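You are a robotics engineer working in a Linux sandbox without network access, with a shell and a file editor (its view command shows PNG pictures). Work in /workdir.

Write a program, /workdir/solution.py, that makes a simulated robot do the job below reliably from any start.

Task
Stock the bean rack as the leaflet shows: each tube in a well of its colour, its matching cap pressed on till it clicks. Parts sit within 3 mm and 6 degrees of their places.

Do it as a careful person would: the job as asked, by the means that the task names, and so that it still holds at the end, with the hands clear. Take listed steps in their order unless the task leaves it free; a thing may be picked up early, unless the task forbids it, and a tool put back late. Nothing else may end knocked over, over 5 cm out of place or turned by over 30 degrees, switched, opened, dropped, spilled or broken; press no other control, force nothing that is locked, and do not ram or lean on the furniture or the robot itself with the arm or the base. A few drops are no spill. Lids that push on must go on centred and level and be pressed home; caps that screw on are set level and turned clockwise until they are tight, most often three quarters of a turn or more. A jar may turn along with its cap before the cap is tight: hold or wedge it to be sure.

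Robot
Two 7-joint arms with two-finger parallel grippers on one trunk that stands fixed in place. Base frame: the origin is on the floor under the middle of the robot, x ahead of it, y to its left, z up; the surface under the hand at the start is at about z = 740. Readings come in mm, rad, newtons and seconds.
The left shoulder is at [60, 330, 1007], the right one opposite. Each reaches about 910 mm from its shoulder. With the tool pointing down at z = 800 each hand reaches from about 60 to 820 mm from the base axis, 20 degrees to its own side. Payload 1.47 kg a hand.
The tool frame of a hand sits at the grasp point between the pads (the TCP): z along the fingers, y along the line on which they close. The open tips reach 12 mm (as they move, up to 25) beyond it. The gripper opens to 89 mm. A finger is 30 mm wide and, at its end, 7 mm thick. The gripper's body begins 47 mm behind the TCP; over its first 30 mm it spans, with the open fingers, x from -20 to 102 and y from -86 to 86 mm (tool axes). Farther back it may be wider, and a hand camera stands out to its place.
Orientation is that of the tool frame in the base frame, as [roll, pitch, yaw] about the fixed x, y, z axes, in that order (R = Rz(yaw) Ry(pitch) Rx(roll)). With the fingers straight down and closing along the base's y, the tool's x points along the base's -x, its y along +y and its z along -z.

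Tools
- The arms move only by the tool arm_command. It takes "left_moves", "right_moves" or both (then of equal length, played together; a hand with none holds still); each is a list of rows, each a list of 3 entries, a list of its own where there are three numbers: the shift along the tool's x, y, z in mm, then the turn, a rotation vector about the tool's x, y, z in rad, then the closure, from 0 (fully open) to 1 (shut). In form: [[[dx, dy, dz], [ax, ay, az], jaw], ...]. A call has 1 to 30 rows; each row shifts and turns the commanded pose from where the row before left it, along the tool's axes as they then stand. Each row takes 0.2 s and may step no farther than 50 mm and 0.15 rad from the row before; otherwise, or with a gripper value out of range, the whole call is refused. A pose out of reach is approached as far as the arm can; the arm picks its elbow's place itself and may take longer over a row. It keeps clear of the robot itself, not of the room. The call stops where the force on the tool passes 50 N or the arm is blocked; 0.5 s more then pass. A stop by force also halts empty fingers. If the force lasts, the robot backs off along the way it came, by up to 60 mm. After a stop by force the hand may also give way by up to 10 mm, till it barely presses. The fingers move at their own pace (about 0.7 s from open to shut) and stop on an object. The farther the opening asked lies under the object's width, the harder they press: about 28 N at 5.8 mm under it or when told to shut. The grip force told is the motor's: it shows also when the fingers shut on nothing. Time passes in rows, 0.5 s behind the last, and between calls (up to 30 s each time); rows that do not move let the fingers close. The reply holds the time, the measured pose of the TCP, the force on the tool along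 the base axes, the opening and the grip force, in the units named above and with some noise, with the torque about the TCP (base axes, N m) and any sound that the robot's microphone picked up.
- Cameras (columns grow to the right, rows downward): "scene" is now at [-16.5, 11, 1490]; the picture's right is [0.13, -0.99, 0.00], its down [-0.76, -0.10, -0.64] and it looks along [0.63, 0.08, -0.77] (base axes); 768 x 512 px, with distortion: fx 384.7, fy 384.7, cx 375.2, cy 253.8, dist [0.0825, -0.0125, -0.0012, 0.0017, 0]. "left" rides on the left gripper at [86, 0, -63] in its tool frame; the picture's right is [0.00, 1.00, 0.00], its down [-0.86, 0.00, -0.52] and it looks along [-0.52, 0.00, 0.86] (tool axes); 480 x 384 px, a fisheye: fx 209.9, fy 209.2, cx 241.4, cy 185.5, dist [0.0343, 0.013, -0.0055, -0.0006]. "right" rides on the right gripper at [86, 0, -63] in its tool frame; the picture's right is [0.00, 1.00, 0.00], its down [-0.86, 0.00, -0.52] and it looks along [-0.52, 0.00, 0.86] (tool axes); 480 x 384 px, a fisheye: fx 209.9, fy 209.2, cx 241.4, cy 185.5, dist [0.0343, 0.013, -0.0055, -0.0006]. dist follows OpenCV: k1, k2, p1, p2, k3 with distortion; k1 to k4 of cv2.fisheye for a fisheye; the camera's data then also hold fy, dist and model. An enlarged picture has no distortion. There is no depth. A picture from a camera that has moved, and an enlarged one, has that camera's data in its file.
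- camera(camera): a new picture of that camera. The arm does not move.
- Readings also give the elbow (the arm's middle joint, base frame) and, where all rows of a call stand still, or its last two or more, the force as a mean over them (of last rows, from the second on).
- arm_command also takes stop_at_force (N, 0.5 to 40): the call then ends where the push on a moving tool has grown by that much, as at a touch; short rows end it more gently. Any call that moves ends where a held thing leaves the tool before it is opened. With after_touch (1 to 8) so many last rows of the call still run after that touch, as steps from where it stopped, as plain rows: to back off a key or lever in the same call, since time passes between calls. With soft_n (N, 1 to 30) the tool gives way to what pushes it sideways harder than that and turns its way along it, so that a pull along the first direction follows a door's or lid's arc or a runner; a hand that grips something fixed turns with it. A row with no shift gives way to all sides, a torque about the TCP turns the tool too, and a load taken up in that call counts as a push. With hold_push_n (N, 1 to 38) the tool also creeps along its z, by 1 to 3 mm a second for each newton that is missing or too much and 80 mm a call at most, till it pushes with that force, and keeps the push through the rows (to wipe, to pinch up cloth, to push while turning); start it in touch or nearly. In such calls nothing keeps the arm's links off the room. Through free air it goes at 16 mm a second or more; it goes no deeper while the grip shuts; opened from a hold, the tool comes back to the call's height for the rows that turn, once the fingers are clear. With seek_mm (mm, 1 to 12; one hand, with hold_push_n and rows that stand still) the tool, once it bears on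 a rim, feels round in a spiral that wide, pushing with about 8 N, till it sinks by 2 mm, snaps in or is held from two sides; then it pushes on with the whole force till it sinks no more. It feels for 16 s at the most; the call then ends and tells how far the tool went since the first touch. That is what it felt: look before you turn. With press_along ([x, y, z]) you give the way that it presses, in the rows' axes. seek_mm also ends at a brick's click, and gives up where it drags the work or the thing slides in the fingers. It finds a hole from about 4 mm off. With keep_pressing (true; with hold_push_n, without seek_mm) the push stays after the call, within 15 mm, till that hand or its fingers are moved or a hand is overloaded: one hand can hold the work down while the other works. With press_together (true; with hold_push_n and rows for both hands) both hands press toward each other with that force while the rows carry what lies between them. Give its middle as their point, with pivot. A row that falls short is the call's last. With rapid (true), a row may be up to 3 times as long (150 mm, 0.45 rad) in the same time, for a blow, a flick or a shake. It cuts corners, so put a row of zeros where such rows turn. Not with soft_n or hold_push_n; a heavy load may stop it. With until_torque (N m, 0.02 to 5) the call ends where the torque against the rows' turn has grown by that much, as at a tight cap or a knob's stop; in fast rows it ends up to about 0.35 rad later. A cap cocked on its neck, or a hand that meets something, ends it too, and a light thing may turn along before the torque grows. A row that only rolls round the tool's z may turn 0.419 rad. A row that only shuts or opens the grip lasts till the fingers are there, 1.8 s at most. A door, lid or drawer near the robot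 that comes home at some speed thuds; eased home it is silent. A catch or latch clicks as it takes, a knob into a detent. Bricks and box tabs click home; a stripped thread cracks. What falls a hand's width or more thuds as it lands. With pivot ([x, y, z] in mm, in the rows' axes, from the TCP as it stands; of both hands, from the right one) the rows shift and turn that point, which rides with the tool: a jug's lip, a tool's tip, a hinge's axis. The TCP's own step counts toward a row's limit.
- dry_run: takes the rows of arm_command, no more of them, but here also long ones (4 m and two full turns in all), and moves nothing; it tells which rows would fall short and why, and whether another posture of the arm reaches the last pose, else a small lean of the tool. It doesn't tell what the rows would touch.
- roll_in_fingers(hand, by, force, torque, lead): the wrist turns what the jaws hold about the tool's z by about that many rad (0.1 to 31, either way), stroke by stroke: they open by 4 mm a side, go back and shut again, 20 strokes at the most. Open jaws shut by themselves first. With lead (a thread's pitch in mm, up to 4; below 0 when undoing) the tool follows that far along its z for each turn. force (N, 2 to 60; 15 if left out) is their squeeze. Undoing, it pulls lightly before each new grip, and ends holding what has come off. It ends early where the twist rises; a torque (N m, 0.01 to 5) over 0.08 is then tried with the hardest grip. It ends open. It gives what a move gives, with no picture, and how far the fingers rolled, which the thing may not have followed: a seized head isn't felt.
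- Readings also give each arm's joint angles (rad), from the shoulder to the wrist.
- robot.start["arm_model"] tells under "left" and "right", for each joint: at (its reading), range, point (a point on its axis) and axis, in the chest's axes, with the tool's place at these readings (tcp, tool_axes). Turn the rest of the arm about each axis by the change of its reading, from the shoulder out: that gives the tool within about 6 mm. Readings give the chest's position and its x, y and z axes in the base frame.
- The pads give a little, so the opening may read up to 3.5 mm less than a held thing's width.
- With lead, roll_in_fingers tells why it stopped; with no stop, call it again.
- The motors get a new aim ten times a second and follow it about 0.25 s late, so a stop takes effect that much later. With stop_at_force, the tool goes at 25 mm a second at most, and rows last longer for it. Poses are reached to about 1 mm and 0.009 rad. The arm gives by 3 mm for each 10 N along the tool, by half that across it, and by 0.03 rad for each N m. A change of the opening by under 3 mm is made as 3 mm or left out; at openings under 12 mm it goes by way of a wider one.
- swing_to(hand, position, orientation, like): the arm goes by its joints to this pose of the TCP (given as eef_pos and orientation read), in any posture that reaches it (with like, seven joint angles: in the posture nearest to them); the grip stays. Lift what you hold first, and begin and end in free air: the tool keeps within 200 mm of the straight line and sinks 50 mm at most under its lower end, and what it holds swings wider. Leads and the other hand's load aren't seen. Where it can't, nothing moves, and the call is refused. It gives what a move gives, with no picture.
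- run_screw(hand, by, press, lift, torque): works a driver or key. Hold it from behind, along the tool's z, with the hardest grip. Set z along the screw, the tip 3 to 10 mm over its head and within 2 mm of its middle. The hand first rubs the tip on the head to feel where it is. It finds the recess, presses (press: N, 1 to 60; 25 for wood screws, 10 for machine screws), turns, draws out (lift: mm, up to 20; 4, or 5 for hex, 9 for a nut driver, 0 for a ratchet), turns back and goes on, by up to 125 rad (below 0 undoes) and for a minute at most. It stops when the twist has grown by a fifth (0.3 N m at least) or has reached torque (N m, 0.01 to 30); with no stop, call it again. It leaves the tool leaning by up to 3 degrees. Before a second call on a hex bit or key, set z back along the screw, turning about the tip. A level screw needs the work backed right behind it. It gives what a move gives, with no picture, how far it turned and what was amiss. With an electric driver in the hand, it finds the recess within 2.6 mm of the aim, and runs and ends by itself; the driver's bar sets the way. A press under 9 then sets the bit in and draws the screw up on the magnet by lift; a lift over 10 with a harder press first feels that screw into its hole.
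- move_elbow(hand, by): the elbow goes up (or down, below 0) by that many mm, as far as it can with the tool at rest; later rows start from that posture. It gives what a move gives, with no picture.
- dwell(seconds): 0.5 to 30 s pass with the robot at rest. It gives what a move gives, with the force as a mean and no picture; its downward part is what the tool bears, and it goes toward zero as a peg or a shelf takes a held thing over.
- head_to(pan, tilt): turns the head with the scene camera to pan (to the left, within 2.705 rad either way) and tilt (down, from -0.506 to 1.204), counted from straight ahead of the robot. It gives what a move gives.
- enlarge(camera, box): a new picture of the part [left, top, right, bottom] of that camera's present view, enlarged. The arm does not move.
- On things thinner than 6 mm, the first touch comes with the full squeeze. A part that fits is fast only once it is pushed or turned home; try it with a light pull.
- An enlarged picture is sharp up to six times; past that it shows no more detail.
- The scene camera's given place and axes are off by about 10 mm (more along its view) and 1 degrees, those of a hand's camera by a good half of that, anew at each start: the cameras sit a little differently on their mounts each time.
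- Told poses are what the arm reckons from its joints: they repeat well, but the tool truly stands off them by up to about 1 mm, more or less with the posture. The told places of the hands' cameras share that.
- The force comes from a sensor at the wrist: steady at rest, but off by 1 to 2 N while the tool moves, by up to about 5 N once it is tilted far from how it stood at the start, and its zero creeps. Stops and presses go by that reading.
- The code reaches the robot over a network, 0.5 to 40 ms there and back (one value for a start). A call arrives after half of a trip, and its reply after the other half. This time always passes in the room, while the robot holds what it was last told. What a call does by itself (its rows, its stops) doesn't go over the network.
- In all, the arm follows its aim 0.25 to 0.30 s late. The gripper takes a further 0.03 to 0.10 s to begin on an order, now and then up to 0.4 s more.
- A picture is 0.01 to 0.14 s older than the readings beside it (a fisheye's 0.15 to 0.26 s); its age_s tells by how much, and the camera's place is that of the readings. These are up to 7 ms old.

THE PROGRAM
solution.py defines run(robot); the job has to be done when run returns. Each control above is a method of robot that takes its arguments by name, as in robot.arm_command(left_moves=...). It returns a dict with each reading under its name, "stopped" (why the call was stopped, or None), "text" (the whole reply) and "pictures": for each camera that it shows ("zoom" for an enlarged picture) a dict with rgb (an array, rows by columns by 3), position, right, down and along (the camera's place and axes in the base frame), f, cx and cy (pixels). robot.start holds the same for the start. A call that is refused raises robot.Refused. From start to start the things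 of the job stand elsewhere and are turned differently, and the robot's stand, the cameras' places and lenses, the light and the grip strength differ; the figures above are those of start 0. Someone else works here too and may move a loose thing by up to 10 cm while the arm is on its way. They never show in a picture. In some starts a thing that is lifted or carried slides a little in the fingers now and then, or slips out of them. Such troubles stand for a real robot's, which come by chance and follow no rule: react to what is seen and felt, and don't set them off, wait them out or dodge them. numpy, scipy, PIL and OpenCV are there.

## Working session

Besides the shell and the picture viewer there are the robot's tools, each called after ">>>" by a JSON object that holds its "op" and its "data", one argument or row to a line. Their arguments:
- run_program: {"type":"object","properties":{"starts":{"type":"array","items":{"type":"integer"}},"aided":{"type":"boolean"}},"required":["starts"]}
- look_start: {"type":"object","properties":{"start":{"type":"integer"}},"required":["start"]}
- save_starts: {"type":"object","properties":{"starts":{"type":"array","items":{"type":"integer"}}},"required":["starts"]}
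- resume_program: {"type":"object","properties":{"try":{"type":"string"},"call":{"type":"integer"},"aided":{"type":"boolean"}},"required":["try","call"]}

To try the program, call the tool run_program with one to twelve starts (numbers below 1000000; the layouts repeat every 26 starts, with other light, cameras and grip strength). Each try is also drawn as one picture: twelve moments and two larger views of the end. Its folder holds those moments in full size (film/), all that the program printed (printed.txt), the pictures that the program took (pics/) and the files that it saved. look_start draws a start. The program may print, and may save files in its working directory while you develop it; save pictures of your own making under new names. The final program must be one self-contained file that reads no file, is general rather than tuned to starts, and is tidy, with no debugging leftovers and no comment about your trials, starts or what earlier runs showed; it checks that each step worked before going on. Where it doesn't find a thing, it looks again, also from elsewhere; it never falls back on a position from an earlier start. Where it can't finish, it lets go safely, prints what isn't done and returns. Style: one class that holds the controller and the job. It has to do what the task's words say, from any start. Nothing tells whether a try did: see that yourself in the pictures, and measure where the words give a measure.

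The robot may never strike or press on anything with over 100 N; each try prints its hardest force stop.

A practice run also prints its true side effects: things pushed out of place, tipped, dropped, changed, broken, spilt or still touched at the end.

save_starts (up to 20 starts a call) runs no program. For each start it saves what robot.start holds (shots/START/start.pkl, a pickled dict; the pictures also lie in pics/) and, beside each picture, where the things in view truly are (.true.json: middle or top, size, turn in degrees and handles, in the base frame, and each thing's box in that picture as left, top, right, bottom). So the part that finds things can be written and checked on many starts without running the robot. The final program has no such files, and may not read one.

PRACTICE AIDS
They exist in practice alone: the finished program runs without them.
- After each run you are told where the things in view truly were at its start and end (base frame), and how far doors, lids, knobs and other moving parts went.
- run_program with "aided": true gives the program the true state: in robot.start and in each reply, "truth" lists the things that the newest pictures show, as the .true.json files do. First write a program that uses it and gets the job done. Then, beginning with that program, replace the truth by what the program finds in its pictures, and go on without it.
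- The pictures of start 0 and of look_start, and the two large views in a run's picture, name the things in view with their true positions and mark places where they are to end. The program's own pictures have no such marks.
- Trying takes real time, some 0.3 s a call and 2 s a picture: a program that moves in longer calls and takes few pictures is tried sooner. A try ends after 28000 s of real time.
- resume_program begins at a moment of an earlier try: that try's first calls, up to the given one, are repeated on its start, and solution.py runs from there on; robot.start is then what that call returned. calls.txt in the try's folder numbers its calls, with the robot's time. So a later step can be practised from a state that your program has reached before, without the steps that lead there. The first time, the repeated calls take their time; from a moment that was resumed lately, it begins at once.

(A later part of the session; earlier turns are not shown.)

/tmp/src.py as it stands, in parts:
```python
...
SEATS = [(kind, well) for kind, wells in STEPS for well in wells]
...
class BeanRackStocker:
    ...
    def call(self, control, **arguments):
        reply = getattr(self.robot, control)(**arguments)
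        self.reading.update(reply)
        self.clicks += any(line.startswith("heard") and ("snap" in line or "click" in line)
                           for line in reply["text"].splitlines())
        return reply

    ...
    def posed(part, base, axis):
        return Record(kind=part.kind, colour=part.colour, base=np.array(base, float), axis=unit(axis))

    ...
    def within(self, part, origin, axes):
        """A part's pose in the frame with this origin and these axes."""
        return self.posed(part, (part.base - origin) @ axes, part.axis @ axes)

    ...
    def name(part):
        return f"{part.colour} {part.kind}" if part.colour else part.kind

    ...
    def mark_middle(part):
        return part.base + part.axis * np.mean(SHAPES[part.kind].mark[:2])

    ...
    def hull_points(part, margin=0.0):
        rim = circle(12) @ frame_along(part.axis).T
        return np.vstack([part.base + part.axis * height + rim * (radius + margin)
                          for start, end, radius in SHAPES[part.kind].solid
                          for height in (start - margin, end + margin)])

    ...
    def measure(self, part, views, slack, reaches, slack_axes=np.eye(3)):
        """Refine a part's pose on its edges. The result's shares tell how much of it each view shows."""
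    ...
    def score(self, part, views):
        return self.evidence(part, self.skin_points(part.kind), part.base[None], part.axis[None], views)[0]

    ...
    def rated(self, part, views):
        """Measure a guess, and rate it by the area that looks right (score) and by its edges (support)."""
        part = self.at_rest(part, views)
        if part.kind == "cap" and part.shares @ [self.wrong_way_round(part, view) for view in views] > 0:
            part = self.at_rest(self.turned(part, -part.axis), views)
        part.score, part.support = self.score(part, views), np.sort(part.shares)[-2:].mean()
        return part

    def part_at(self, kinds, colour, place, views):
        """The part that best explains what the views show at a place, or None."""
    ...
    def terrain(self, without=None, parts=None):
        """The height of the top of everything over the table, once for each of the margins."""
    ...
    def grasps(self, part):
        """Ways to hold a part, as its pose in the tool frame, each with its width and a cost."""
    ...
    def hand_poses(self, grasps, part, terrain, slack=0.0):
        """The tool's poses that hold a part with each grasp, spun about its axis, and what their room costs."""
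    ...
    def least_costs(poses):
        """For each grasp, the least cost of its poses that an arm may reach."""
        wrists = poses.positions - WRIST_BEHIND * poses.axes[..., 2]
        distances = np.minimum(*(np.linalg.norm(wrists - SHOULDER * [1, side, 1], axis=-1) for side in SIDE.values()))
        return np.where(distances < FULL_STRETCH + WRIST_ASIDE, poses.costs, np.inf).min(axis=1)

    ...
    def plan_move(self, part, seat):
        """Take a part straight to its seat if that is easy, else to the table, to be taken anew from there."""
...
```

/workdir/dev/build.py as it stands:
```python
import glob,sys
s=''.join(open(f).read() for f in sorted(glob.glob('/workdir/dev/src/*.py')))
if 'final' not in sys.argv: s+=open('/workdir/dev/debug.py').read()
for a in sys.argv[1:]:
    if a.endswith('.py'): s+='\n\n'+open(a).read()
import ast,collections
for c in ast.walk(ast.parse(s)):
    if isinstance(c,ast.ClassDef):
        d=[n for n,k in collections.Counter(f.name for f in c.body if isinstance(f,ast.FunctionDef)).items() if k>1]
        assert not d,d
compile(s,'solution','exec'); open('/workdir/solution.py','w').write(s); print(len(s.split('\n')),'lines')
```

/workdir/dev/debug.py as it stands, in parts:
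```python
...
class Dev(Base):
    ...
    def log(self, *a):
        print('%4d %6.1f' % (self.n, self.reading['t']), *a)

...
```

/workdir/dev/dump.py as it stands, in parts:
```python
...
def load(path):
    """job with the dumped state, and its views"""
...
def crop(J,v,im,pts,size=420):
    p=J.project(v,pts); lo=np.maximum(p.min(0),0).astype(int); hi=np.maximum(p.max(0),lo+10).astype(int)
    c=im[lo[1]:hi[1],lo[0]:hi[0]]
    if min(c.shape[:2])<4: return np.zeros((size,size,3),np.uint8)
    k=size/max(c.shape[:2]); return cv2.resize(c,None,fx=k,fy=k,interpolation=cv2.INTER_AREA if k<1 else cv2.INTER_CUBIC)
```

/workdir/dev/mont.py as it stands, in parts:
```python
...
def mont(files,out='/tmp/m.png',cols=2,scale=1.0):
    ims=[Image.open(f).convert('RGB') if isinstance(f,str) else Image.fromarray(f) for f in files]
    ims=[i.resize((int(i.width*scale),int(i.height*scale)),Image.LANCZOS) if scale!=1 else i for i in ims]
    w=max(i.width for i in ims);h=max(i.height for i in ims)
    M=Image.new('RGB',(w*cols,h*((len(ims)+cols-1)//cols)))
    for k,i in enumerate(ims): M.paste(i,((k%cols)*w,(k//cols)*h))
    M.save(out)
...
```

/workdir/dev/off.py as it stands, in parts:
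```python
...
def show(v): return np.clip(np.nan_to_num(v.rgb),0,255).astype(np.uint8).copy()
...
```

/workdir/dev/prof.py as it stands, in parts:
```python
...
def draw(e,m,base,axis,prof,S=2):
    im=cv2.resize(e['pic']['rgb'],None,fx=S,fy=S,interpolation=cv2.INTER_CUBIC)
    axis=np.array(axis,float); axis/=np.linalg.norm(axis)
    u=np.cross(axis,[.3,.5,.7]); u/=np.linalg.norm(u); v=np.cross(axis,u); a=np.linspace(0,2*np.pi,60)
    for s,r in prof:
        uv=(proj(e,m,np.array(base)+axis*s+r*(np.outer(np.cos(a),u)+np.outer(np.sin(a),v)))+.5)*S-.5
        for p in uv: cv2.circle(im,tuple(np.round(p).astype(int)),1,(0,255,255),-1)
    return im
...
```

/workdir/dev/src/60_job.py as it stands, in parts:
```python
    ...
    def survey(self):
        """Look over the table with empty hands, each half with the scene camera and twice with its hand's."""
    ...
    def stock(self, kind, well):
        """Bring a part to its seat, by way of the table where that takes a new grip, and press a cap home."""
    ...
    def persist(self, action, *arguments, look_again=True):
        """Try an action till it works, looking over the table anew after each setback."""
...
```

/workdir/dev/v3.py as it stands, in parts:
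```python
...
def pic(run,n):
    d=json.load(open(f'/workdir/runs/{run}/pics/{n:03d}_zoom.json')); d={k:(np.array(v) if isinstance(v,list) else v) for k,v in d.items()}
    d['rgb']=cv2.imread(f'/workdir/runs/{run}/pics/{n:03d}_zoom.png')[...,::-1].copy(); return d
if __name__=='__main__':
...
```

View /tmp/m.png

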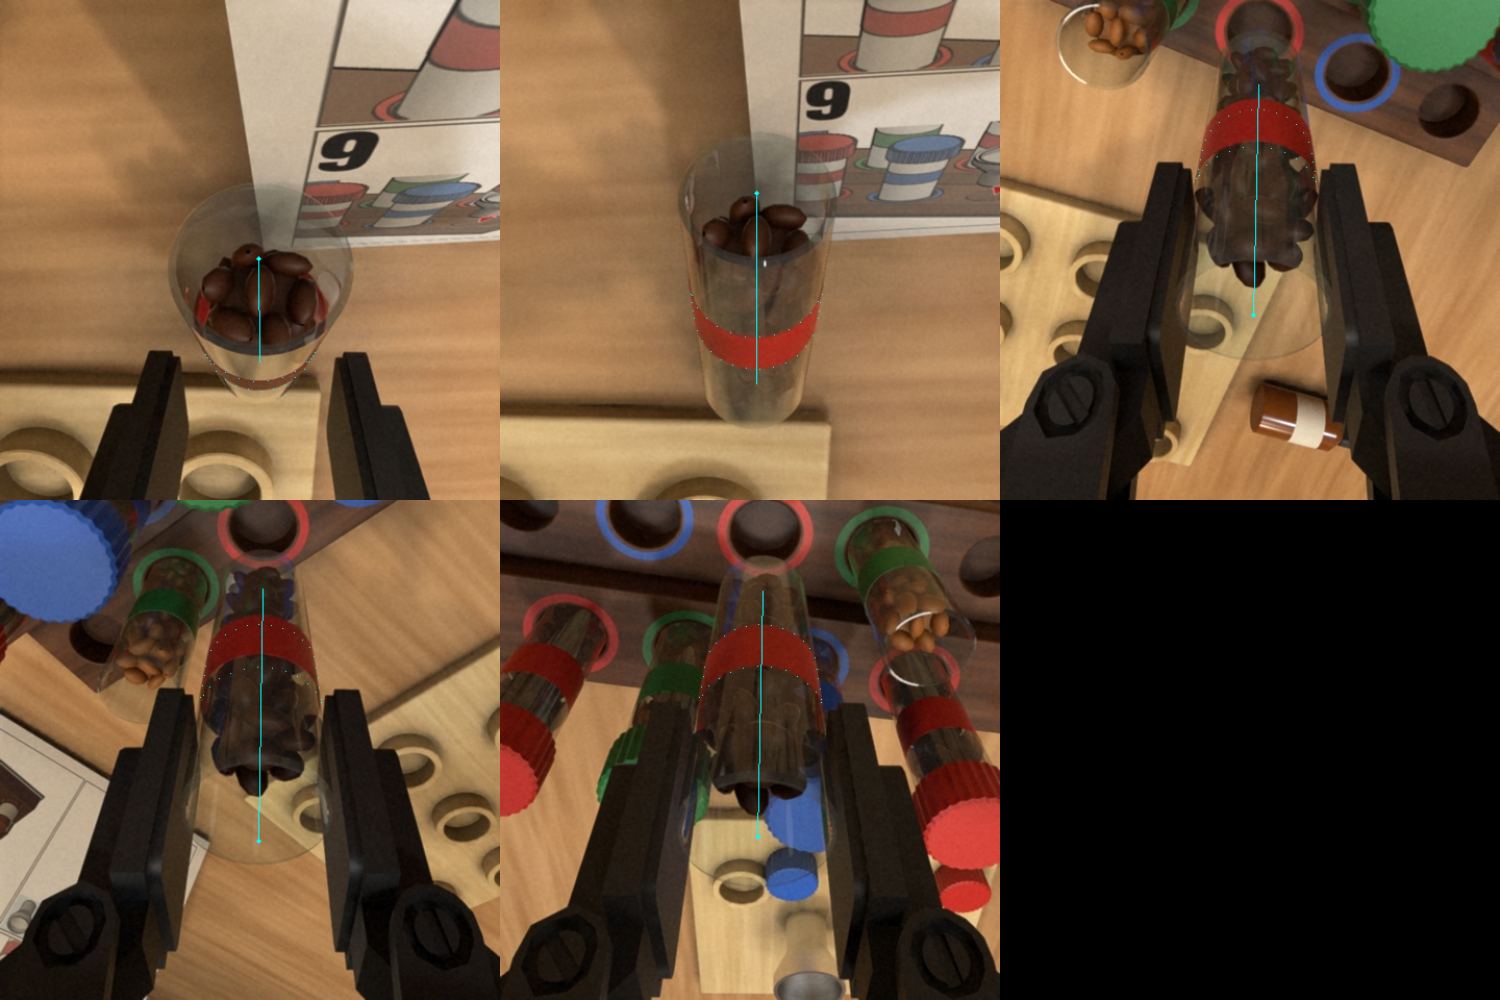

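```bash
cd /workdir/runs/034_start105 && ls pics | grep png | sed 's/_zoom.png//' | sort -n | awk '$1>840 && $1<1060' | tr '\n' ' '; echo; cat /workdir/dev/exp_base.py; cat /workdir/dev/exp_slip.py; cat pics/896_zoom.json
```

```text
846 847 848 849 852 853 854 855 859 863 870 872 875 876 877 878 887 888 889 890 894 895 896 897 900 901 902 903 907 912 923 924 925 926 927 928 930 933 934 935 936 939 940 941 942 947 948 949 950 953 954 955 956 960 961 962 963 966 967 968 969 973 974 975 976 977 978 980 983 984 985 986 989 990 991 992 996 997 998 999 1002 1003 1004 1005 1008 1009 1010 1011 1012 1013 1015 1019 1020 1021 1022 1025 1026 1027 1028 1032 1033 1034 1035 1038 1039 1040 1041 1045 1046 1047 1048 1051 1052 1053 1054 1058 1059 
import time, pickle
import numpy as np
from scipy.spatial.transform import Rotation as Rot
np.set_printoptions(precision=3, suppress=True, linewidth=150)
def tool(yaw, tilt=0.0):
    """tool x (camera side) points to azimuth yaw; tilt>0 leans tool z toward that azimuth"""
    h=np.array([np.cos(yaw),np.sin(yaw),0]); Z=np.array([0,0,1.])
    z=-Z*np.cos(tilt)+h*np.sin(tilt); x=h*np.cos(tilt)+Z*np.sin(tilt)
    return np.c_[x,np.cross(z,x),z]
class B:
    def __init__(s, robot):
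        s.r=robot; s.st=dict(robot.start); s.jaw={'left':0.,'right':0.}; s.log=[]
    def call(s, name, **k):
        t=time.time()
        r=getattr(s.r,name)(**k)
        s.st.update({a:b for a,b in r.items() if a!='pictures'})
        s.dt=time.time()-t
        return r
    def pose(s,h):
        return np.array(s.st[h+'_eef_pos']), Rot.from_euler('xyz',s.st[h+'_orientation']).as_matrix()
    def rows(s,h,p1,R1,step=40,rstep=0.14,jaw=None):
        p0,R0=s.pose(h)
        w=Rot.from_matrix(R0.T@R1).as_rotvec()
        n=int(max(1,np.ceil(np.linalg.norm(p1-p0)/step),np.ceil(np.linalg.norm(w)/rstep)))
        out=[];R=R0
        if jaw is not None: s.jaw[h]=jaw
        for i in range(n):
            out.append([(R.T@(p1-p0)/n).tolist(),(w/n).tolist(),s.jaw[h]])
            R=R@Rot.from_rotvec(w/n).as_matrix()
        return out
    def move(s,h,p1,R1=None,step=40,jaw=None,**k):
        p1=np.array(p1,float)
        if R1 is None: R1=s.pose(h)[1]
        rows=s.rows(h,p1,R1,step,jaw=jaw)
        for i in range(0,len(rows),30):
            r=s.call('arm_command',**{h+'_moves':rows[i:i+30]},**k)
            if r['stopped']: break
        p,R=s.pose(h)
        print('move',h,p1,'err',p-p1,Rot.from_matrix(R@R1.T).as_rotvec(),r['stopped'],'%.1fs'%s.dt,'F',s.st[h+'_ft_force'],'w',s.st[h+'_grip_width'],list(r.get('pictures',{})))
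        return r
    def grip(s,h,jaw):
        s.jaw[h]=jaw
        r=s.call('arm_command',**{h+'_moves':[[[0,0,0],[0,0,0],jaw]]})
        print('grip',jaw,s.st[h+'_grip_width'],s.st[h+'_grip_force'])
        return r
    def swing(s,h,p,R,like=None):
        k={} if like is None else {'like':list(map(float,like))}
        r=s.call('swing_to',hand=h,position=list(map(float,p)),orientation=Rot.from_matrix(R).as_euler('xyz').tolist(),**k)
        print('swing',h,s.st[h+'_eef_pos'],s.st[h+'_joint angles'],r['stopped'],'%.1fs'%s.dt)
        return r
    def keep(s,r,tag=''):
        for c,p in r['pictures'].items():
            s.log.append(dict(tag=tag,cam=c,pic=p,st={a:b for a,b in s.st.items() if a not in('pictures','arm_model','text')}))
    def pic(s,cam,tag=''):
        r=s.call('camera',camera=cam); s.keep(r,tag); return r['pictures'][cam]
    def zoom(s,cam,box,tag=''):
        r=s.call('enlarge',camera=cam,box=list(box)); s.keep(r,tag+':'+cam); return r['pictures']['zoom']
    def save(s):
        pickle.dump(s.log,open('log.pkl','wb'))
def project(p,P):
    R=np.c_[p['right'],p['down'],p['along']]; X=(np.atleast_2d(P)-p['position'])@R
    import cv2
    x=X[:,:2]/X[:,2:]
    K=np.array([[p['f'],0,p['cx']],[0,p.get('fy',p['f']),p['cy']],[0,0,1]])
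    if p.get('model')=='fisheye': return cv2.fisheye.distortPoints(x[None],K,np.array(p['dist']))[0]
    return cv2.projectPoints(X,np.zeros(3),np.zeros(3),K,np.array(p.get('dist',np.zeros(5))))[0][:,0]
def zoomat(b,cam,p,P,tag):
    uv=project(p,P); h,w=p['rgb'].shape[:2]
    lo=np.clip(uv.min(0),0,[w,h]); hi=np.clip(uv.max(0),0,[w,h])
    return b.zoom(cam,[int(lo[0]),int(lo[1]),int(hi[0]),int(hi[1])],tag)
def ring(c,r):
    a=np.linspace(0,6.28,16); return np.array(c)+np.c_[np.cos(a)*r,np.sin(a)*r,0*a]
def gocam(b,h,cam,yaw,tilt):
    R=tool(yaw,tilt); p=np.array(cam)-R@np.array([86,0,-63.])
    rows=b.rows(h,p,R,50)
    rows+= [[[0,0,0],[0,0,0],b.jaw[h]]]*2
    for i in range(0,len(rows),30):
        r=b.call('arm_command',**{h+'_moves':rows[i:i+30]})
    print(h,p,'err',b.pose(h)[0]-p,r['stopped'],b.st[h+'_joint angles'],'%.1f'%b.dt)
import sys
def brief(b,h,r,tag=''):
    print(tag,'p',b.pose(h)[0],'F',b.st[h+'_ft_force'],'T',b.st[h+'_ft_torque'],'w',b.st[h+'_grip_width'],b.st[h+'_grip_force'],'| stop',r['stopped'],'|',[l for l in r['text'].split('\n') if not l.startswith(('left_','right_','chest','head','t:','truth'))])
def tr(b,name,near):
    r=b.call('camera',camera='scene')
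    c=[t for t in r['truth'] if name in t['name']]
    t=min(c,key=lambda t:np.linalg.norm(np.array(t['centre'])-near))
    print('   truth',t['centre'],t['tilt'],t['foot_top_z'])
def rel(b,h,d,n=1,**k):
    R=b.pose(h)[1]
    return b.call('arm_command',**{h+'_moves':[[(R.T@np.array(d,float)/n).tolist(),[0,0,0],b.jaw[h]]]*n},**k)
def handzoom(b,h,tag):
    return b.zoom(h,[140,90,340,290],tag)
import numpy as np, sys
from scipy.spatial.transform import Rotation as R
np.set_printoptions(precision=1, suppress=True, linewidth=170)
JAWS = [1.0]
def run(robot):
    st = dict(robot.start)
    def pose():
        return np.array(st["left_eef_pos"]), R.from_euler("xyz", st["left_orientation"]).as_matrix()
    def go(target, yaw, jaw, step=15):
        p, F = pose()
        A = R.from_rotvec([0, 0, yaw]).as_matrix() @ np.diag([1., -1, -1])
        spin = R.from_matrix(F.T @ A).as_rotvec(); shift = np.array(target) - p
        n = min(int(max(np.linalg.norm(shift) / step, np.linalg.norm(spin) / 0.14)) + 1, 30)
        sh = shift @ F @ R.from_rotvec(np.outer(np.arange(n) / n, spin)).as_matrix() / n
        r = robot.arm_command(left_moves=[[s.tolist(), (spin / n).tolist(), jaw] for s in sh]); st.update(r)
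        return r
    def jaws(j):
        st.update(robot.arm_command(left_moves=[[[0, 0, 0], [0, 0, 0], j]]))
    def tube():
        c = robot.camera(camera="left")
        ts = [t for t in c["truth"] if t["name"] == "bean tube" and t["centre"][0] < 690 and t["centre"][1] > 120]
        return ts[0] if ts else None
    home = np.array([340., 180., 768.]); yaw = -0.094; p = pose()[0]
    t = tube(); print(t)
    for i in range(45):
        jaw = JAWS[i % len(JAWS)]
        if i:
            t = tube()
            if t is None:
                go([430, 300, 1000], 0, 0.5, 40); t = tube()
            if t is None or abs(t["tilt"] - 90) > 3 or t["centre"][2] > 757: print("lost", t); return
            yaw = np.radians((t["yaw"] + 90 + 90) % 180 - 90)
            p = np.array([*t["centre"][:2], 768.]) + 20 * np.array([np.cos(yaw), np.sin(yaw), 0])
            go(p + [0, 0, 50], yaw, 0.5, 40); go(p, yaw, 0.5, 10); jaws(jaw)
        else:
            jaws(jaw)
        w0 = st["left_grip_width"], st["left_grip_force"]
        for name, target, y, step in (("rise", p + [0, 0, 125], yaw, 15), ("move", home + [0, 0, 125], 0, 15), ("down", home + [0, 0, 20], 0, 15)):
            r = go(target, y, jaw, step); t = tube(); q, F = pose()
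            rel = (np.array(t["centre"]) - q) @ F if t else None
            heard = [l for l in r["text"].splitlines() if l.startswith("heard")]
            if r["stopped"] or t is None or abs(rel[2] - 12.7) > 2.5 or abs(t["tilt"] - 90) > 2 or heard or name == "down":
                print(i, jaw, w0, name, r["t"], q, r["left_grip_width"], r["left_grip_force"], rel, t and (t["centre"], t["yaw"], t["tilt"]), (r["stopped"] or "")[:50], heard)
            if r["stopped"]:
                for k in range(2):
                    robot.dwell(seconds=1); t = tube(); print("     then", t and (t["centre"], t["yaw"], t["tilt"]))
                break
        else:
            if abs(t["tilt"] - 90) < 3 and rel[2] < 15: go(home + [0, 0, 1], 0, jaw, 5)
        jaws(0.5); go(pose()[0] + [0, 0, 40], np.arctan2(pose()[1][1, 0], pose()[1][0, 0]), 0.5, 40)
{"position": [506.4, 411.1, 996.5], "right": [-0.0089, -0.8739, 0.486], "down": [-0.9873, 0.0846, 0.1339], "along": [-0.1582, -0.4787, -0.8636], "f": 911.3, "cx": 108.8, "cy": 814.3, "age_s": 0.237}
```

```bash
cd /workdir/runs/034_start105 && rm -f /tmp/m.png; python3 - <<'E'
import cv2,numpy as np,glob
def tile(ns):
    ims=[cv2.imread(f'pics/{n:03d}_zoom.png') for n in ns]
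    ims=[cv2.resize(i,(400,330)) for i in ims]
    return np.hstack([np.vstack(ims[:2]),np.vstack(ims[2:])])
a=[tile(range(n,n+4)) for n in (894,953,960,966)]
cv2.imwrite('/tmp/m.png',np.vstack([np.hstack(a[:2]),np.hstack(a[2:])]))
E
cat pics/912_zoom.json
```

```text
{"position": [552.1, 393.3, 851.2], "right": [0.9966, -0.083, -0.0024], "down": [-0.0696, -0.8509, 0.5207], "along": [-0.0452, -0.5188, -0.8537], "f": 479.5, "cx": 216.4, "cy": 140.5, "age_s": 0.208}
```

View /tmp/m.png

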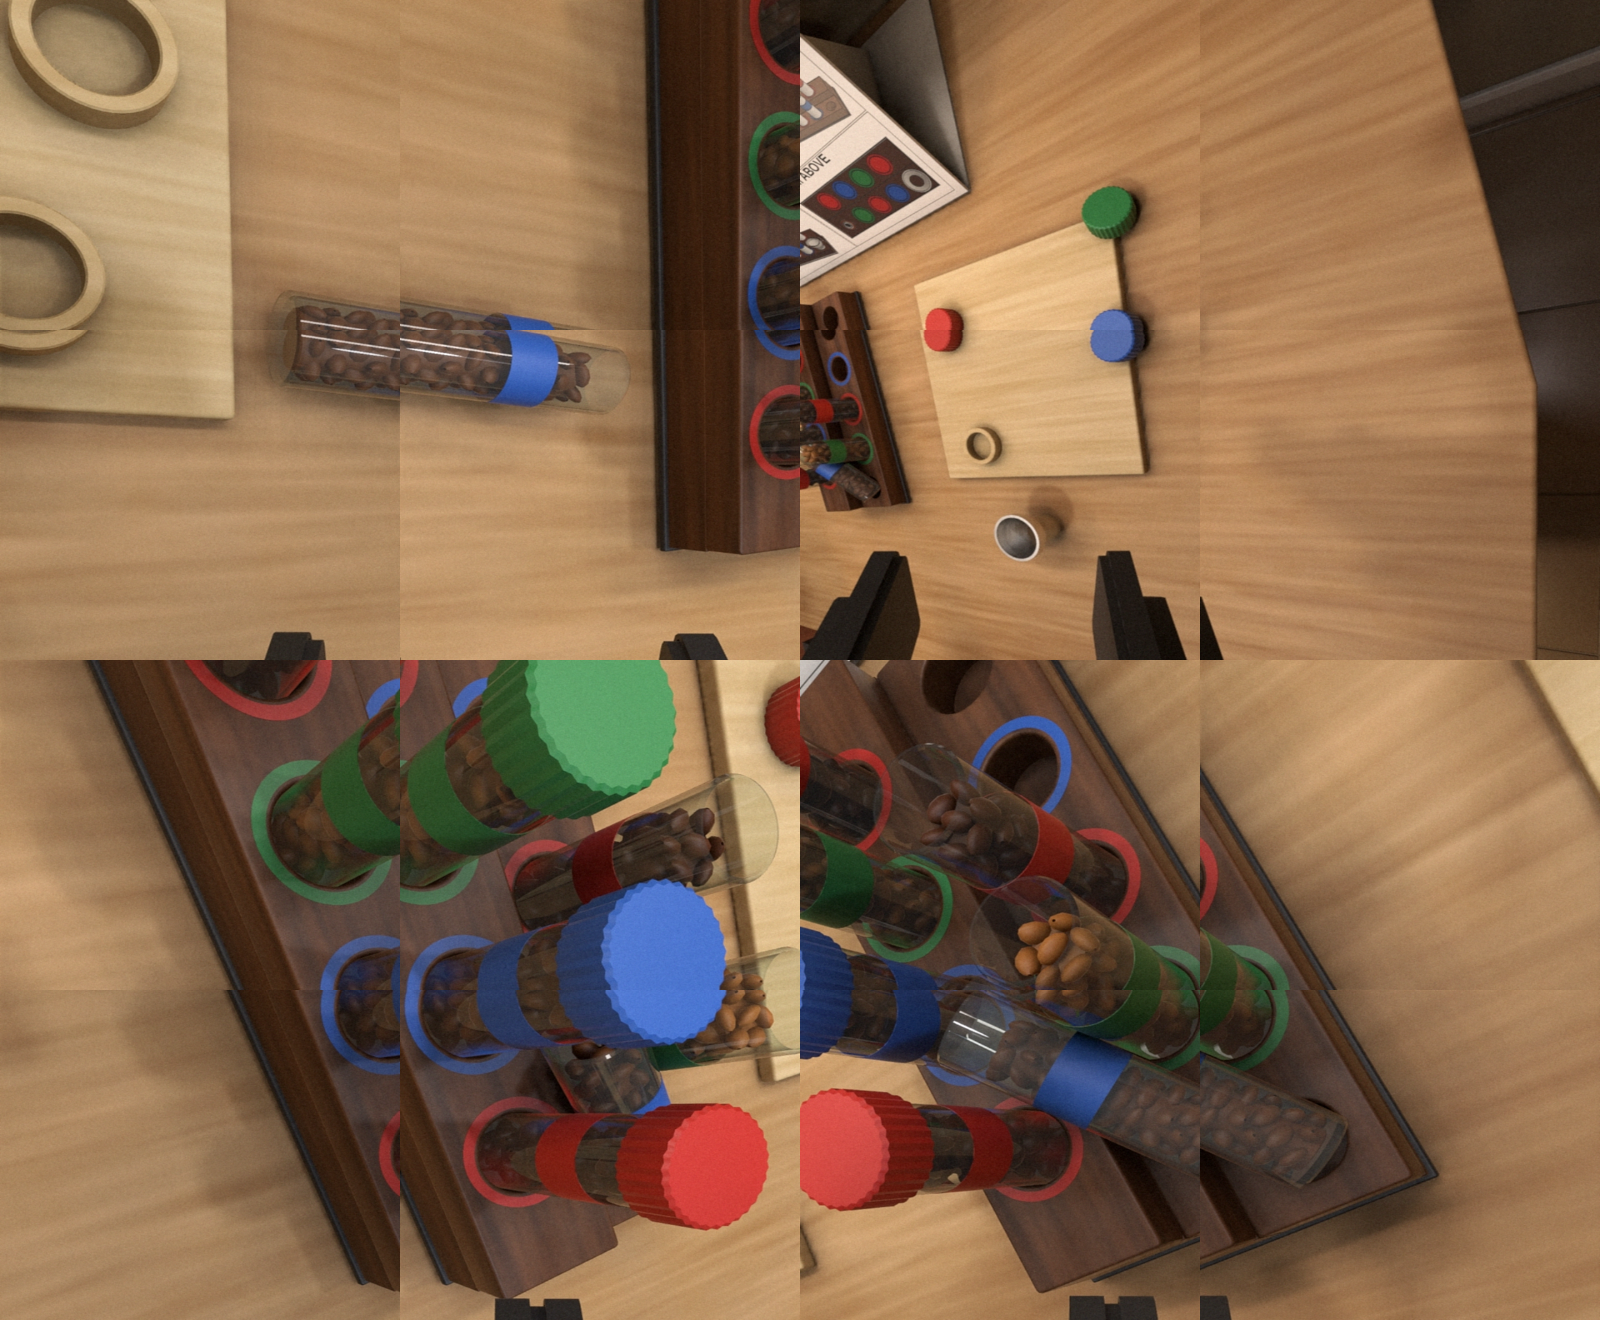

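```bash
cd /workdir/dev && cp -r src src_v19 && cat > only_ready.py <<'E'
def run(robot):
    sys.stdout = open('out.txt', 'w', buffering=1)
    job = Dev(robot)
    job.persist(job.get_ready, look_again=False) and job.persist(job.survey, look_again=False)
    job.log('END')
E
python3 build.py only_ready.py; ls ../runs; for f in ../runs/0{16,17,18,32,33}_start*/out.txt; do grep -B4 "slipped" $f | grep -E "take|held|follow|slipped" | cut -c1-150 | sed "s|^|$(basename $(dirname $f)) |"; done
```

```text
2056 lines
002_start1
003_start0
004_start0
005_start0
005_start6
006_start0
006_start6
007_start0
007_start10
007_start12
007_start3
007_start4
007_start6
007_start7
007_start8
008_start6
009_start0
010_start0
010_start26
011_start0
011_start4
011_start7
012_start0
012_start1
012_start10
012_start11
012_start2
012_start3
012_start30
012_start5
012_start6
012_start7
012_start8
012_start9
013_start3
013_start30
013_start9
014_start11
014_start12
014_start3
014_start30
014_start6
014_start9
015_start13
015_start14
015_start15
015_start16
015_start17
015_start18
016_start14
016_start19
016_start20
016_start21
016_start22
016_start23
017_start24
017_start25
017_start55
017_start58
017_start61
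017_start63
018_start78
018_start79
018_start80
018_start82
018_start83
018_start85
019_start78
020_start78
021_start78
022_start78
023_start78
024_start78
025_start78
026_start78
027_start55
028_start83
029_start83
030_start83
031_start78
031_start80
031_start83
031_start86
031_start88
031_start90
032_start78
032_start80
032_start83
032_start86
032_start88
032_start90
033_start104
033_start91
033_start93
033_start94
033_start95
033_start96
034_start105
034_start107
034_start110
034_start111
034_start113
034_start115
032_start86 1278 1491.2    held [-7.07 -0.   28.56] w 35.5
032_start86 1279 1494.2    ! arm_command stopped in row 12 (right hand): the held thing left the tool; the commanded pose is now the measured one []
032_start86 1279 1494.2 FAIL cap 7 the blue cap slipped out of the fingers
032_start86 Setback: the blue cap slipped out of the fingers
032_start90  760  897.7 take right cost 1.9 lean 0 tilt 0 lift 39 base [ 0.   0.  26.9] -> [665. -46. 854.] [0. 0. 1.]
032_start90  771  910.8    ! arm_command stopped in row 3 (right hand): the held thing left the tool; the commanded pose is now the measured one []
032_start90  771  910.8 FAIL cap 2 the green cap slipped out of the fingers
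032_start90 Setback: the green cap slipped out of the fingers
032_start90 1163 1388.0    held [-15.94   0.    28.78] w 36.0
032_start90 1165 1397.5    ! arm_command stopped in row 10 (right hand): the held thing left the tool; the commanded pose is now the measured one ['heard: thud']
032_start90 1165 1397.5 FAIL cap 5 the green cap slipped out of the fingers
032_start90 Setback: the green cap slipped out of the fingers
032_start90 1258 1522.5    held [-16.89   0.    27.45] w 35.7
032_start90 1259 1524.6    ! arm_command stopped in row 7 (right hand): the held thing left the tool; the commanded pose is now the measured one []
032_start90 1259 1524.6 FAIL cap 5 the green cap slipped out of the fingers
032_start90 Setback: the green cap slipped out of the fingers
033_start104 1174 1329.2 take left cost 0.6 lean -90 tilt 0 lift 39 base [38.5  0.  11.8] -> [466. -90. 755.] [-1.  0.  0.]
033_start104 1187 1347.3    ! arm_command stopped in row 3 (left hand): the held thing left the tool; the commanded pose is now the measured one []
033_start104 1187 1347.3 FAIL mister 4 the mister slipped out of the fingers
033_start104 Setback: the mister slipped out of the fingers
033_start93  780  869.9 take right cost 5.9 lean -45 tilt 45 lift 39 base [49.5  0.  72.1] -> [400.  10. 740.] [0. 0. 1.]
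033_start93  791  886.7    ! arm_command stopped in row 3 (right hand): the held thing left the tool; the commanded pose is now the measured one []
033_start93  791  886.7 FAIL tube 6 the red tube slipped out of the fingers
033_start93 Setback: the red tube slipped out of the fingers
033_start93  963 1108.2    held [50.16  0.   71.92] w 29.6
033_start93  965 1110.5    ! arm_command stopped in row 5 (left hand): the held thing left the tool; the commanded pose is now the measured one []
033_start93  965 1110.5     follow dt 1.3 z 40 37 69 40 err [  1.47  41.95 -24.9 ] at [444.9 -40.3 841.4] q3 0.04
033_start93  965 1110.5 FAIL tube 7 the blue tube slipped out of the fingers
033_start93 Setback: the blue tube slipped out of the fingers
033_start93 1171 1355.4    held [-14.16  -0.    27.12] w 35.9
033_start93 1173 1357.8    ! arm_command stopped in row 5 (right hand): the held thing left the tool; the commanded pose is now the measured one []
033_start93 1173 1357.8     follow dt 1.4 z 63 41 168 41 err [ 330.09 -151.59   17.59] at [ 741.7 -113.2  829.1] q3 0.11
033_start93 1173 1357.8 FAIL cap 6 the red cap slipped out of the fingers
033_start93 Setback: the red cap slipped out of the fingersgrep: ../runs/018_start*/out.txt: No such file or directory
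basename: extra operand ‘../runs/018_start80’
Try 'basename --help' for more information.
```

>>> {"op": "run_program", "data": {
  "starts": [105],
  "aided": true
}}

```text
start 105: the program ran to its end; ended at 67 s after 99 calls; force stops 0; side effects: none; picture: runs/035_start105/film.png
truly, at the start (base frame, mm): tube rack middle [599.0, 147.0, 763.0], turned 3.0 degrees; bean tube middle [631.0, 454.0, 799.0], turned -91.0 degrees; bean tube middle [677.0, 500.0, 799.0], turned 166.0 degrees; bean tube middle [462.0, 552.0, 755.0], turned -94.0 degrees; bean tube middle [724.0, 349.0, 799.0], turned 154.0 degrees; bean tube middle [602.0, 505.0, 799.0], turned 129.0 degrees; bean tube middle [722.0, 628.0, 755.0], turned 180.0 degrees; bean tube middle [543.0, 283.0, 755.0], turned 176.0 degrees; dosing funnel middle [442.0, -110.0, 763.0], turned 116.0 degrees; bean mister middle [531.0, 433.0, 796.0], turned 86.0 degrees; tube cap middle [647.0, -102.0, 758.0], turned -11.0 degrees; tube cap middle [620.0, -217.0, 758.0], turned -55.0 degrees; tube cap middle [548.0, -23.0, 758.0], turned 172.0 degrees; tube cap middle [546.0, -227.0, 756.0], turned 43.0 degrees; tube cap middle [716.0, -221.0, 754.0], turned -132.0 degrees; tube cap middle [664.0, -41.0, 758.0], turned -5.0 degrees
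truly, at the end (base frame, mm): tube rack middle [599.0, 147.0, 763.0], turned 3.0 degrees; bean tube middle [631.0, 454.0, 799.0], turned -91.0 degrees; bean tube middle [677.0, 500.0, 799.0], turned 166.0 degrees; bean tube middle [462.0, 552.0, 755.0], turned -94.0 degrees; bean tube middle [724.0, 349.0, 799.0], turned 154.0 degrees; bean tube middle [602.0, 505.0, 799.0], turned 129.0 degrees; bean tube middle [722.0, 628.0, 755.0], turned 180.0 degrees; bean tube middle [543.0, 283.0, 755.0], turned 176.0 degrees; dosing funnel middle [442.0, -110.0, 763.0], turned 116.0 degrees; bean mister middle [531.0, 433.0, 796.0], turned 86.0 degrees; tube cap middle [647.0, -102.0, 758.0], turned -11.0 degrees; tube cap middle [620.0, -217.0, 758.0], turned -55.0 degrees; tube cap middle [548.0, -23.0, 758.0], turned 172.0 degrees; tube cap middle [546.0, -227.0, 756.0], turned 43.0 degrees; tube cap middle [716.0, -221.0, 754.0], turned -132.0 degrees; tube cap middle [664.0, -41.0, 758.0], turned -5.0 degrees
```

```bash
cd /workdir/dev && rm -rf ../runs/035_start105/pics; ls ../runs/035_start105; cat > res105.py <<'E'
def run(robot):
    sys.stdout = open('out.txt', 'w', buffering=1)
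    first = pickle.load(open('/workdir/shots/105/start.pkl', 'rb'))
    for k in ('pictures', 'arm_model'):
        robot.start[k] = first[k]
    job = Dev(robot)
    state, _ = pickle.load(open('/workdir/runs/035_start105/s0099_survey.pkl', 'rb'))
    del state['reading']
    job.__dict__.update(state)
    job.parked = {'right'}
    job.jaw = {'left': 1.0, 'right': 0.5}
    job.lenses["scene"] = job.call("camera", camera="scene")["pictures"]["scene"]
    for seat in SEATS[:10]:
        job.stocked[seat] = job.within(job.seat(*seat), job.rack.origin, job.rack.axes)
    job.clicked = {0, 1, 2, 3}
    keep = [(620, -217), (716, -221), (664, -41), (442, -110), (531, 433)]
    job.loose = [p for p in job.loose if np.linalg.norm(p.base[:2] - keep, axis=1).min() < 30]
    job.setbacks = 1
    try:
        job.survey()
        job.stock('tube', 7)
    except Exception:
        traceback.print_exc(file=sys.stdout)
    job.log('END')
E
python3 build.py res105.py
```

```text
calls.txt
film
film.png
out.txt
printed.txt
s0074_overview.pkl
s0099_survey.pkl
solution.py
2075 lines
```

>>> {"op": "save_starts", "data": {
  "starts": [105]
}}

```text
shots/105: start.pkl, pics/000_scene.true.json, pics/000_right.true.json, pics/000_left.true.json
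```

>>> {"op": "resume_program", "data": {
  "try": "034_start105",
  "call": 869,
  "aided": true
}}

```text
start 105: the program ran to its end; ended at 1046 s after 50 calls; force stops 0; side effects: none; picture: runs/037_start105/film.png
truly, at the start (base frame, mm): tube rack middle [599.0, 147.0, 763.0], turned 3.0 degrees; bean tube middle [631.0, 454.0, 799.0], turned -91.0 degrees; bean tube middle [677.0, 500.0, 799.0], turned 166.0 degrees; bean tube middle [462.0, 552.0, 755.0], turned -94.0 degrees; bean tube middle [724.0, 349.0, 799.0], turned 154.0 degrees; bean tube middle [602.0, 505.0, 799.0], turned 129.0 degrees; bean tube middle [722.0, 628.0, 755.0], turned 180.0 degrees; bean tube middle [543.0, 283.0, 755.0], turned 176.0 degrees; dosing funnel middle [442.0, -110.0, 763.0], turned 116.0 degrees; bean mister middle [531.0, 433.0, 796.0], turned 86.0 degrees; tube cap middle [647.0, -102.0, 758.0], turned -11.0 degrees; tube cap middle [620.0, -217.0, 758.0], turned -55.0 degrees; tube cap middle [548.0, -23.0, 758.0], turned 172.0 degrees; tube cap middle [546.0, -227.0, 756.0], turned 43.0 degrees; tube cap middle [716.0, -221.0, 754.0], turned -132.0 degrees; tube cap middle [664.0, -41.0, 758.0], turned -5.0 degrees
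truly, at the end (base frame, mm): tube rack middle [599.0, 147.0, 763.0], turned 3.0 degrees; bean tube middle [517.0, 170.0, 817.0], turned -88.0 degrees; bean tube middle [571.0, 173.0, 817.0], turned 139.0 degrees; bean tube middle [549.0, 112.0, 800.0], turned -115.0 degrees; bean tube middle [679.0, 180.0, 817.0], turned 141.0 degrees; bean tube middle [625.0, 177.0, 817.0], turned 98.0 degrees; bean tube middle [602.0, 119.0, 799.0], turned -175.0 degrees; bean tube middle [521.0, 130.0, 794.0], turned -99.0 degrees; dosing funnel middle [442.0, -110.0, 763.0], turned 116.0 degrees; bean mister middle [531.0, 433.0, 796.0], turned 86.0 degrees; tube cap middle [679.0, 180.0, 862.0], turned 33.0 degrees; tube cap middle [620.0, -217.0, 758.0], turned -55.0 degrees; tube cap middle [625.0, 177.0, 862.0], turned 126.0 degrees; tube cap middle [517.0, 170.0, 862.0], turned -102.0 degrees; tube cap middle [716.0, -221.0, 754.0], turned -132.0 degrees; tube cap middle [664.0, -41.0, 758.0], turned -5.0 degrees
```

```bash
cd /workdir/runs/037_start105 && cat out.txt; ls
```

```text
  10  994.9     rack scene [0.02 0.18] h 0.02 [0.74]
  50 1045.5 survey 6 + 10 boards 2 9 cpu 30 rss 401
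  50 1045.5 ===== tube 7 try 1 cpu 30 rss 401
  50 1045.5 FAIL tube 7 no room to take a blue tube
Traceback (most recent call last):
  File "solution.py", line 2071, in run
    job.stock('tube', 7)
    ~~~~~~~~~^^^^^^^^^^^
  File "solution.py", line 1952, in stock
    Base.stock(self, kind, well)
    ~~~~~~~~~~^^^^^^^^^^^^^^^^^^
  File "solution.py", line 1815, in stock
    plan = self.choose(seat)
  File "solution.py", line 1588, in choose
    raise RuntimeError(f"no room to take a {self.name(seat)}")
RuntimeError: no room to take a blue tube
  50 1045.5 END
calls.txt
film
film.png
out.txt
pics
printed.txt
s0012_overview.pkl
s0050_fail.pkl
s0050_survey.pkl
solution.py
```

```bash
cd /workdir/dev && cat > t50.py <<'E'
from dump import *
J,V=load('/workdir/runs/037_start105/s0050_survey.pkl')
for p in J.loose: print(J.name(p),p.base,p.axis,p.base+p.axis*49,getattr(p,'shares',None))
part=[p for p in J.loose if p.kind=='tube'][0]
T=J.terrain(without=part)
g=J.grasps(part); po=J.hand_poses(g,part,T)
print(len(g),(po.grades>0).sum(), np.isfinite(J.least_costs(po)).sum())
for i,j in np.argwhere(po.grades>0)[:30]:
    print(g[i].base,g[i].axis,po.positions[i,j],po.axes[i,j][:,2],po.grades[i,j])
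ims=[]
for v in V[-3:]:
    im=show(v); draw(J,v,im,part)
    ims.append(crop(J,v,im,J.hull_points(part,40),500))
mont(ims,cols=3)
E
python3 t50.py
```

```text
green cap [ 714.35 -218.95  746.52] [ 0.21 -0.29  0.93] [ 724.74 -233.34  792.19] [0.67 0.95 0.92]
red cap [664.45 -40.85 750.  ] [0. 0. 1.] [664.45 -40.85 799.  ] [0.84 0.9  0.96]
funnel [ 441.89 -108.67  740.  ] [-0. -0.  1.] [ 441.89 -108.67  789.  ] [0.42 0.67 0.69]
blue cap [ 619.79 -216.42  750.  ] [0. 0. 1.] [ 619.79 -216.42  799.  ] [0.7  0.89 0.75]
mister [530.47 433.86 750.  ] [-0. -0.  1.] [530.47 433.86 799.  ] [0.83 0.79 0.75]
blue tube [502.6  110.35 760.48] [0.49 0.47 0.73] [526.76 133.63 796.19] [0.6  0.   0.59]
449 0 0
```

View /tmp/m.png

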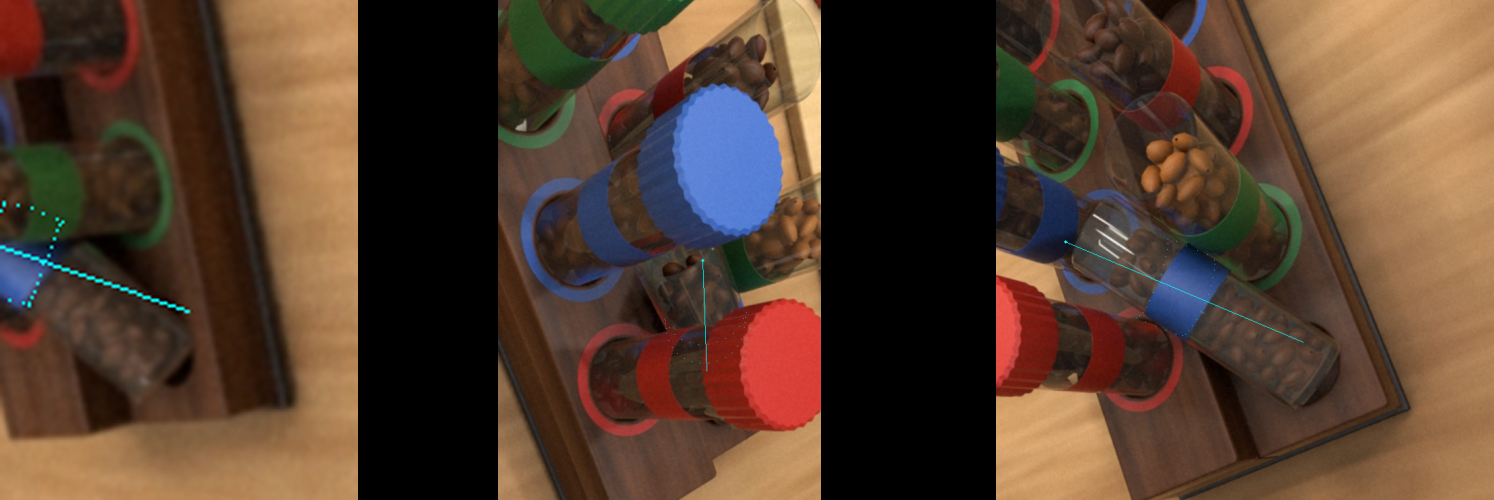

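```bash
cd /workdir/dev && cat > t51.py <<'E'
from dump import *
J,V=load('/workdir/runs/037_start105/s0050_survey.pkl')
for t in J.reading['truth']:
    if t['name']=='bean tube' and t['centre'][0]<560: print(t)
part=[p for p in J.loose if p.kind=='tube'][0]
VV=[V[-3],V[-1]]
p2=J.part_at(('tube','cap'),'blue',J.mark_middle(part),VV)
print(p2.base,p2.axis,p2.base+49*p2.axis,p2.shares)
p3=J.part_at(('tube','cap'),'blue',J.mark_middle(part),V[-3:])
print(p3.base,p3.axis,p3.base+49*p3.axis,p3.shares)
T=J.terrain(without=part)
g=J.grasps(p2); po=J.hand_poses(g,p2,T)
print(len(g),(po.grades>0).sum(), np.isfinite(J.least_costs(po)).sum())
for i,j in np.argwhere(po.grades>0)[:30]:
    print(g[i].base,g[i].axis,po.positions[i,j],po.axes[i,j][:,2],po.grades[i,j])
J.loose=[p2 if p is part else p for p in J.loose]
print(J.plan_move(p2,J.seat('tube',7)))
E
python3 t51.py
```

```text
{'name': 'bean tube', 'centre': [517.0, 170.0, 817.0], 'size': [30.0, 30.0, 98.0], 'yaw': -88.0, 'tilt': 0, 'foot_top_z': [768.0, 866.0]}
{'name': 'bean tube', 'centre': [549.0, 112.0, 800.0], 'size': [30.0, 30.0, 98.0], 'yaw': -115.0, 'tilt': 5, 'foot_top_z': [749.0, 851.0]}
{'name': 'bean tube', 'centre': [521.0, 130.0, 794.0], 'size': [30.0, 30.0, 98.0], 'yaw': -99.0, 'tilt': 64, 'foot_top_z': [755.0, 833.0]}Traceback (most recent call last):
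  File "/workdir/dev/t51.py", line 8, in <module>
    print(p2.base,p2.axis,p2.base+49*p2.axis,p2.shares)
          ^^^^^^^
AttributeError: 'NoneType' object has no attribute 'base'
```

```bash
cd /workdir/dev && cat > t51.py <<'E'
from dump import *
J,V=load('/workdir/runs/037_start105/s0050_survey.pkl')
part=[p for p in J.loose if p.kind=='tube'][0]
t=np.radians(64)
best=None
for az in np.radians(range(20,60,3)):
    ax=np.array([np.sin(t)*np.cos(az),np.sin(t)*np.sin(az),np.cos(t)])
    p=J.posed(part,np.array([521,130,794.])-49*ax,ax)
    m=J.measure(p,V[-3:],[.3,.3,.3,.003,.003,.003],(2,1.5))
    if best is None or m.shares.sum()>best.shares.sum(): best=m
p2=best; print(p2.base,p2.axis,p2.shares,J.score(p2,V[-3:]),J.score(part,V[-3:]),[J.score(p2,[v]) for v in V[-3:]])
r=J.rated(p2,V[-3:]); print('rated',r.base,r.axis,r.shares,r.score)
r=J.rated(part,V[-3:]); print('rated',r.base,r.axis,r.shares,r.score)
ims=[]
for v in V[-3:]:
    im=show(v); draw(J,v,im,p2)
    ims.append(crop(J,v,im,J.hull_points(p2,25),500))
mont(ims,cols=3)
T=J.terrain(without=part)
g=J.grasps(p2); po=J.hand_poses(g,p2,T)
print(len(g),(po.grades>0).sum(), np.isfinite(J.least_costs(po)).sum())
for i,j in np.argwhere(po.grades>0)[:30]:
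    print(g[i].base,g[i].axis,po.positions[i,j],po.axes[i,j][:,2],po.grades[i,j])
J.loose=[p2 if p is part else p for p in J.loose]
print(J.plan_move(p2,J.seat('tube',7)))
E
python3 t51.py
```

```text
[485.33 104.93 772.95] [0.74 0.52 0.44] [0.12 0.08 0.96] -188.41093821297602 -14.285627422860387 [np.float64(-39.19032628547791), np.float64(-445.3688200333628), np.float64(296.1482081058647)]
rated [483.91 104.72 775.25] [0.76 0.51 0.4 ] [0.29 0.08 0.96] -190.89094606336852
rated [490.7  110.35 762.16] [0.67 0.43 0.61] [0.29 0.   0.78] -70.9105861101162
449 0 0
None
```

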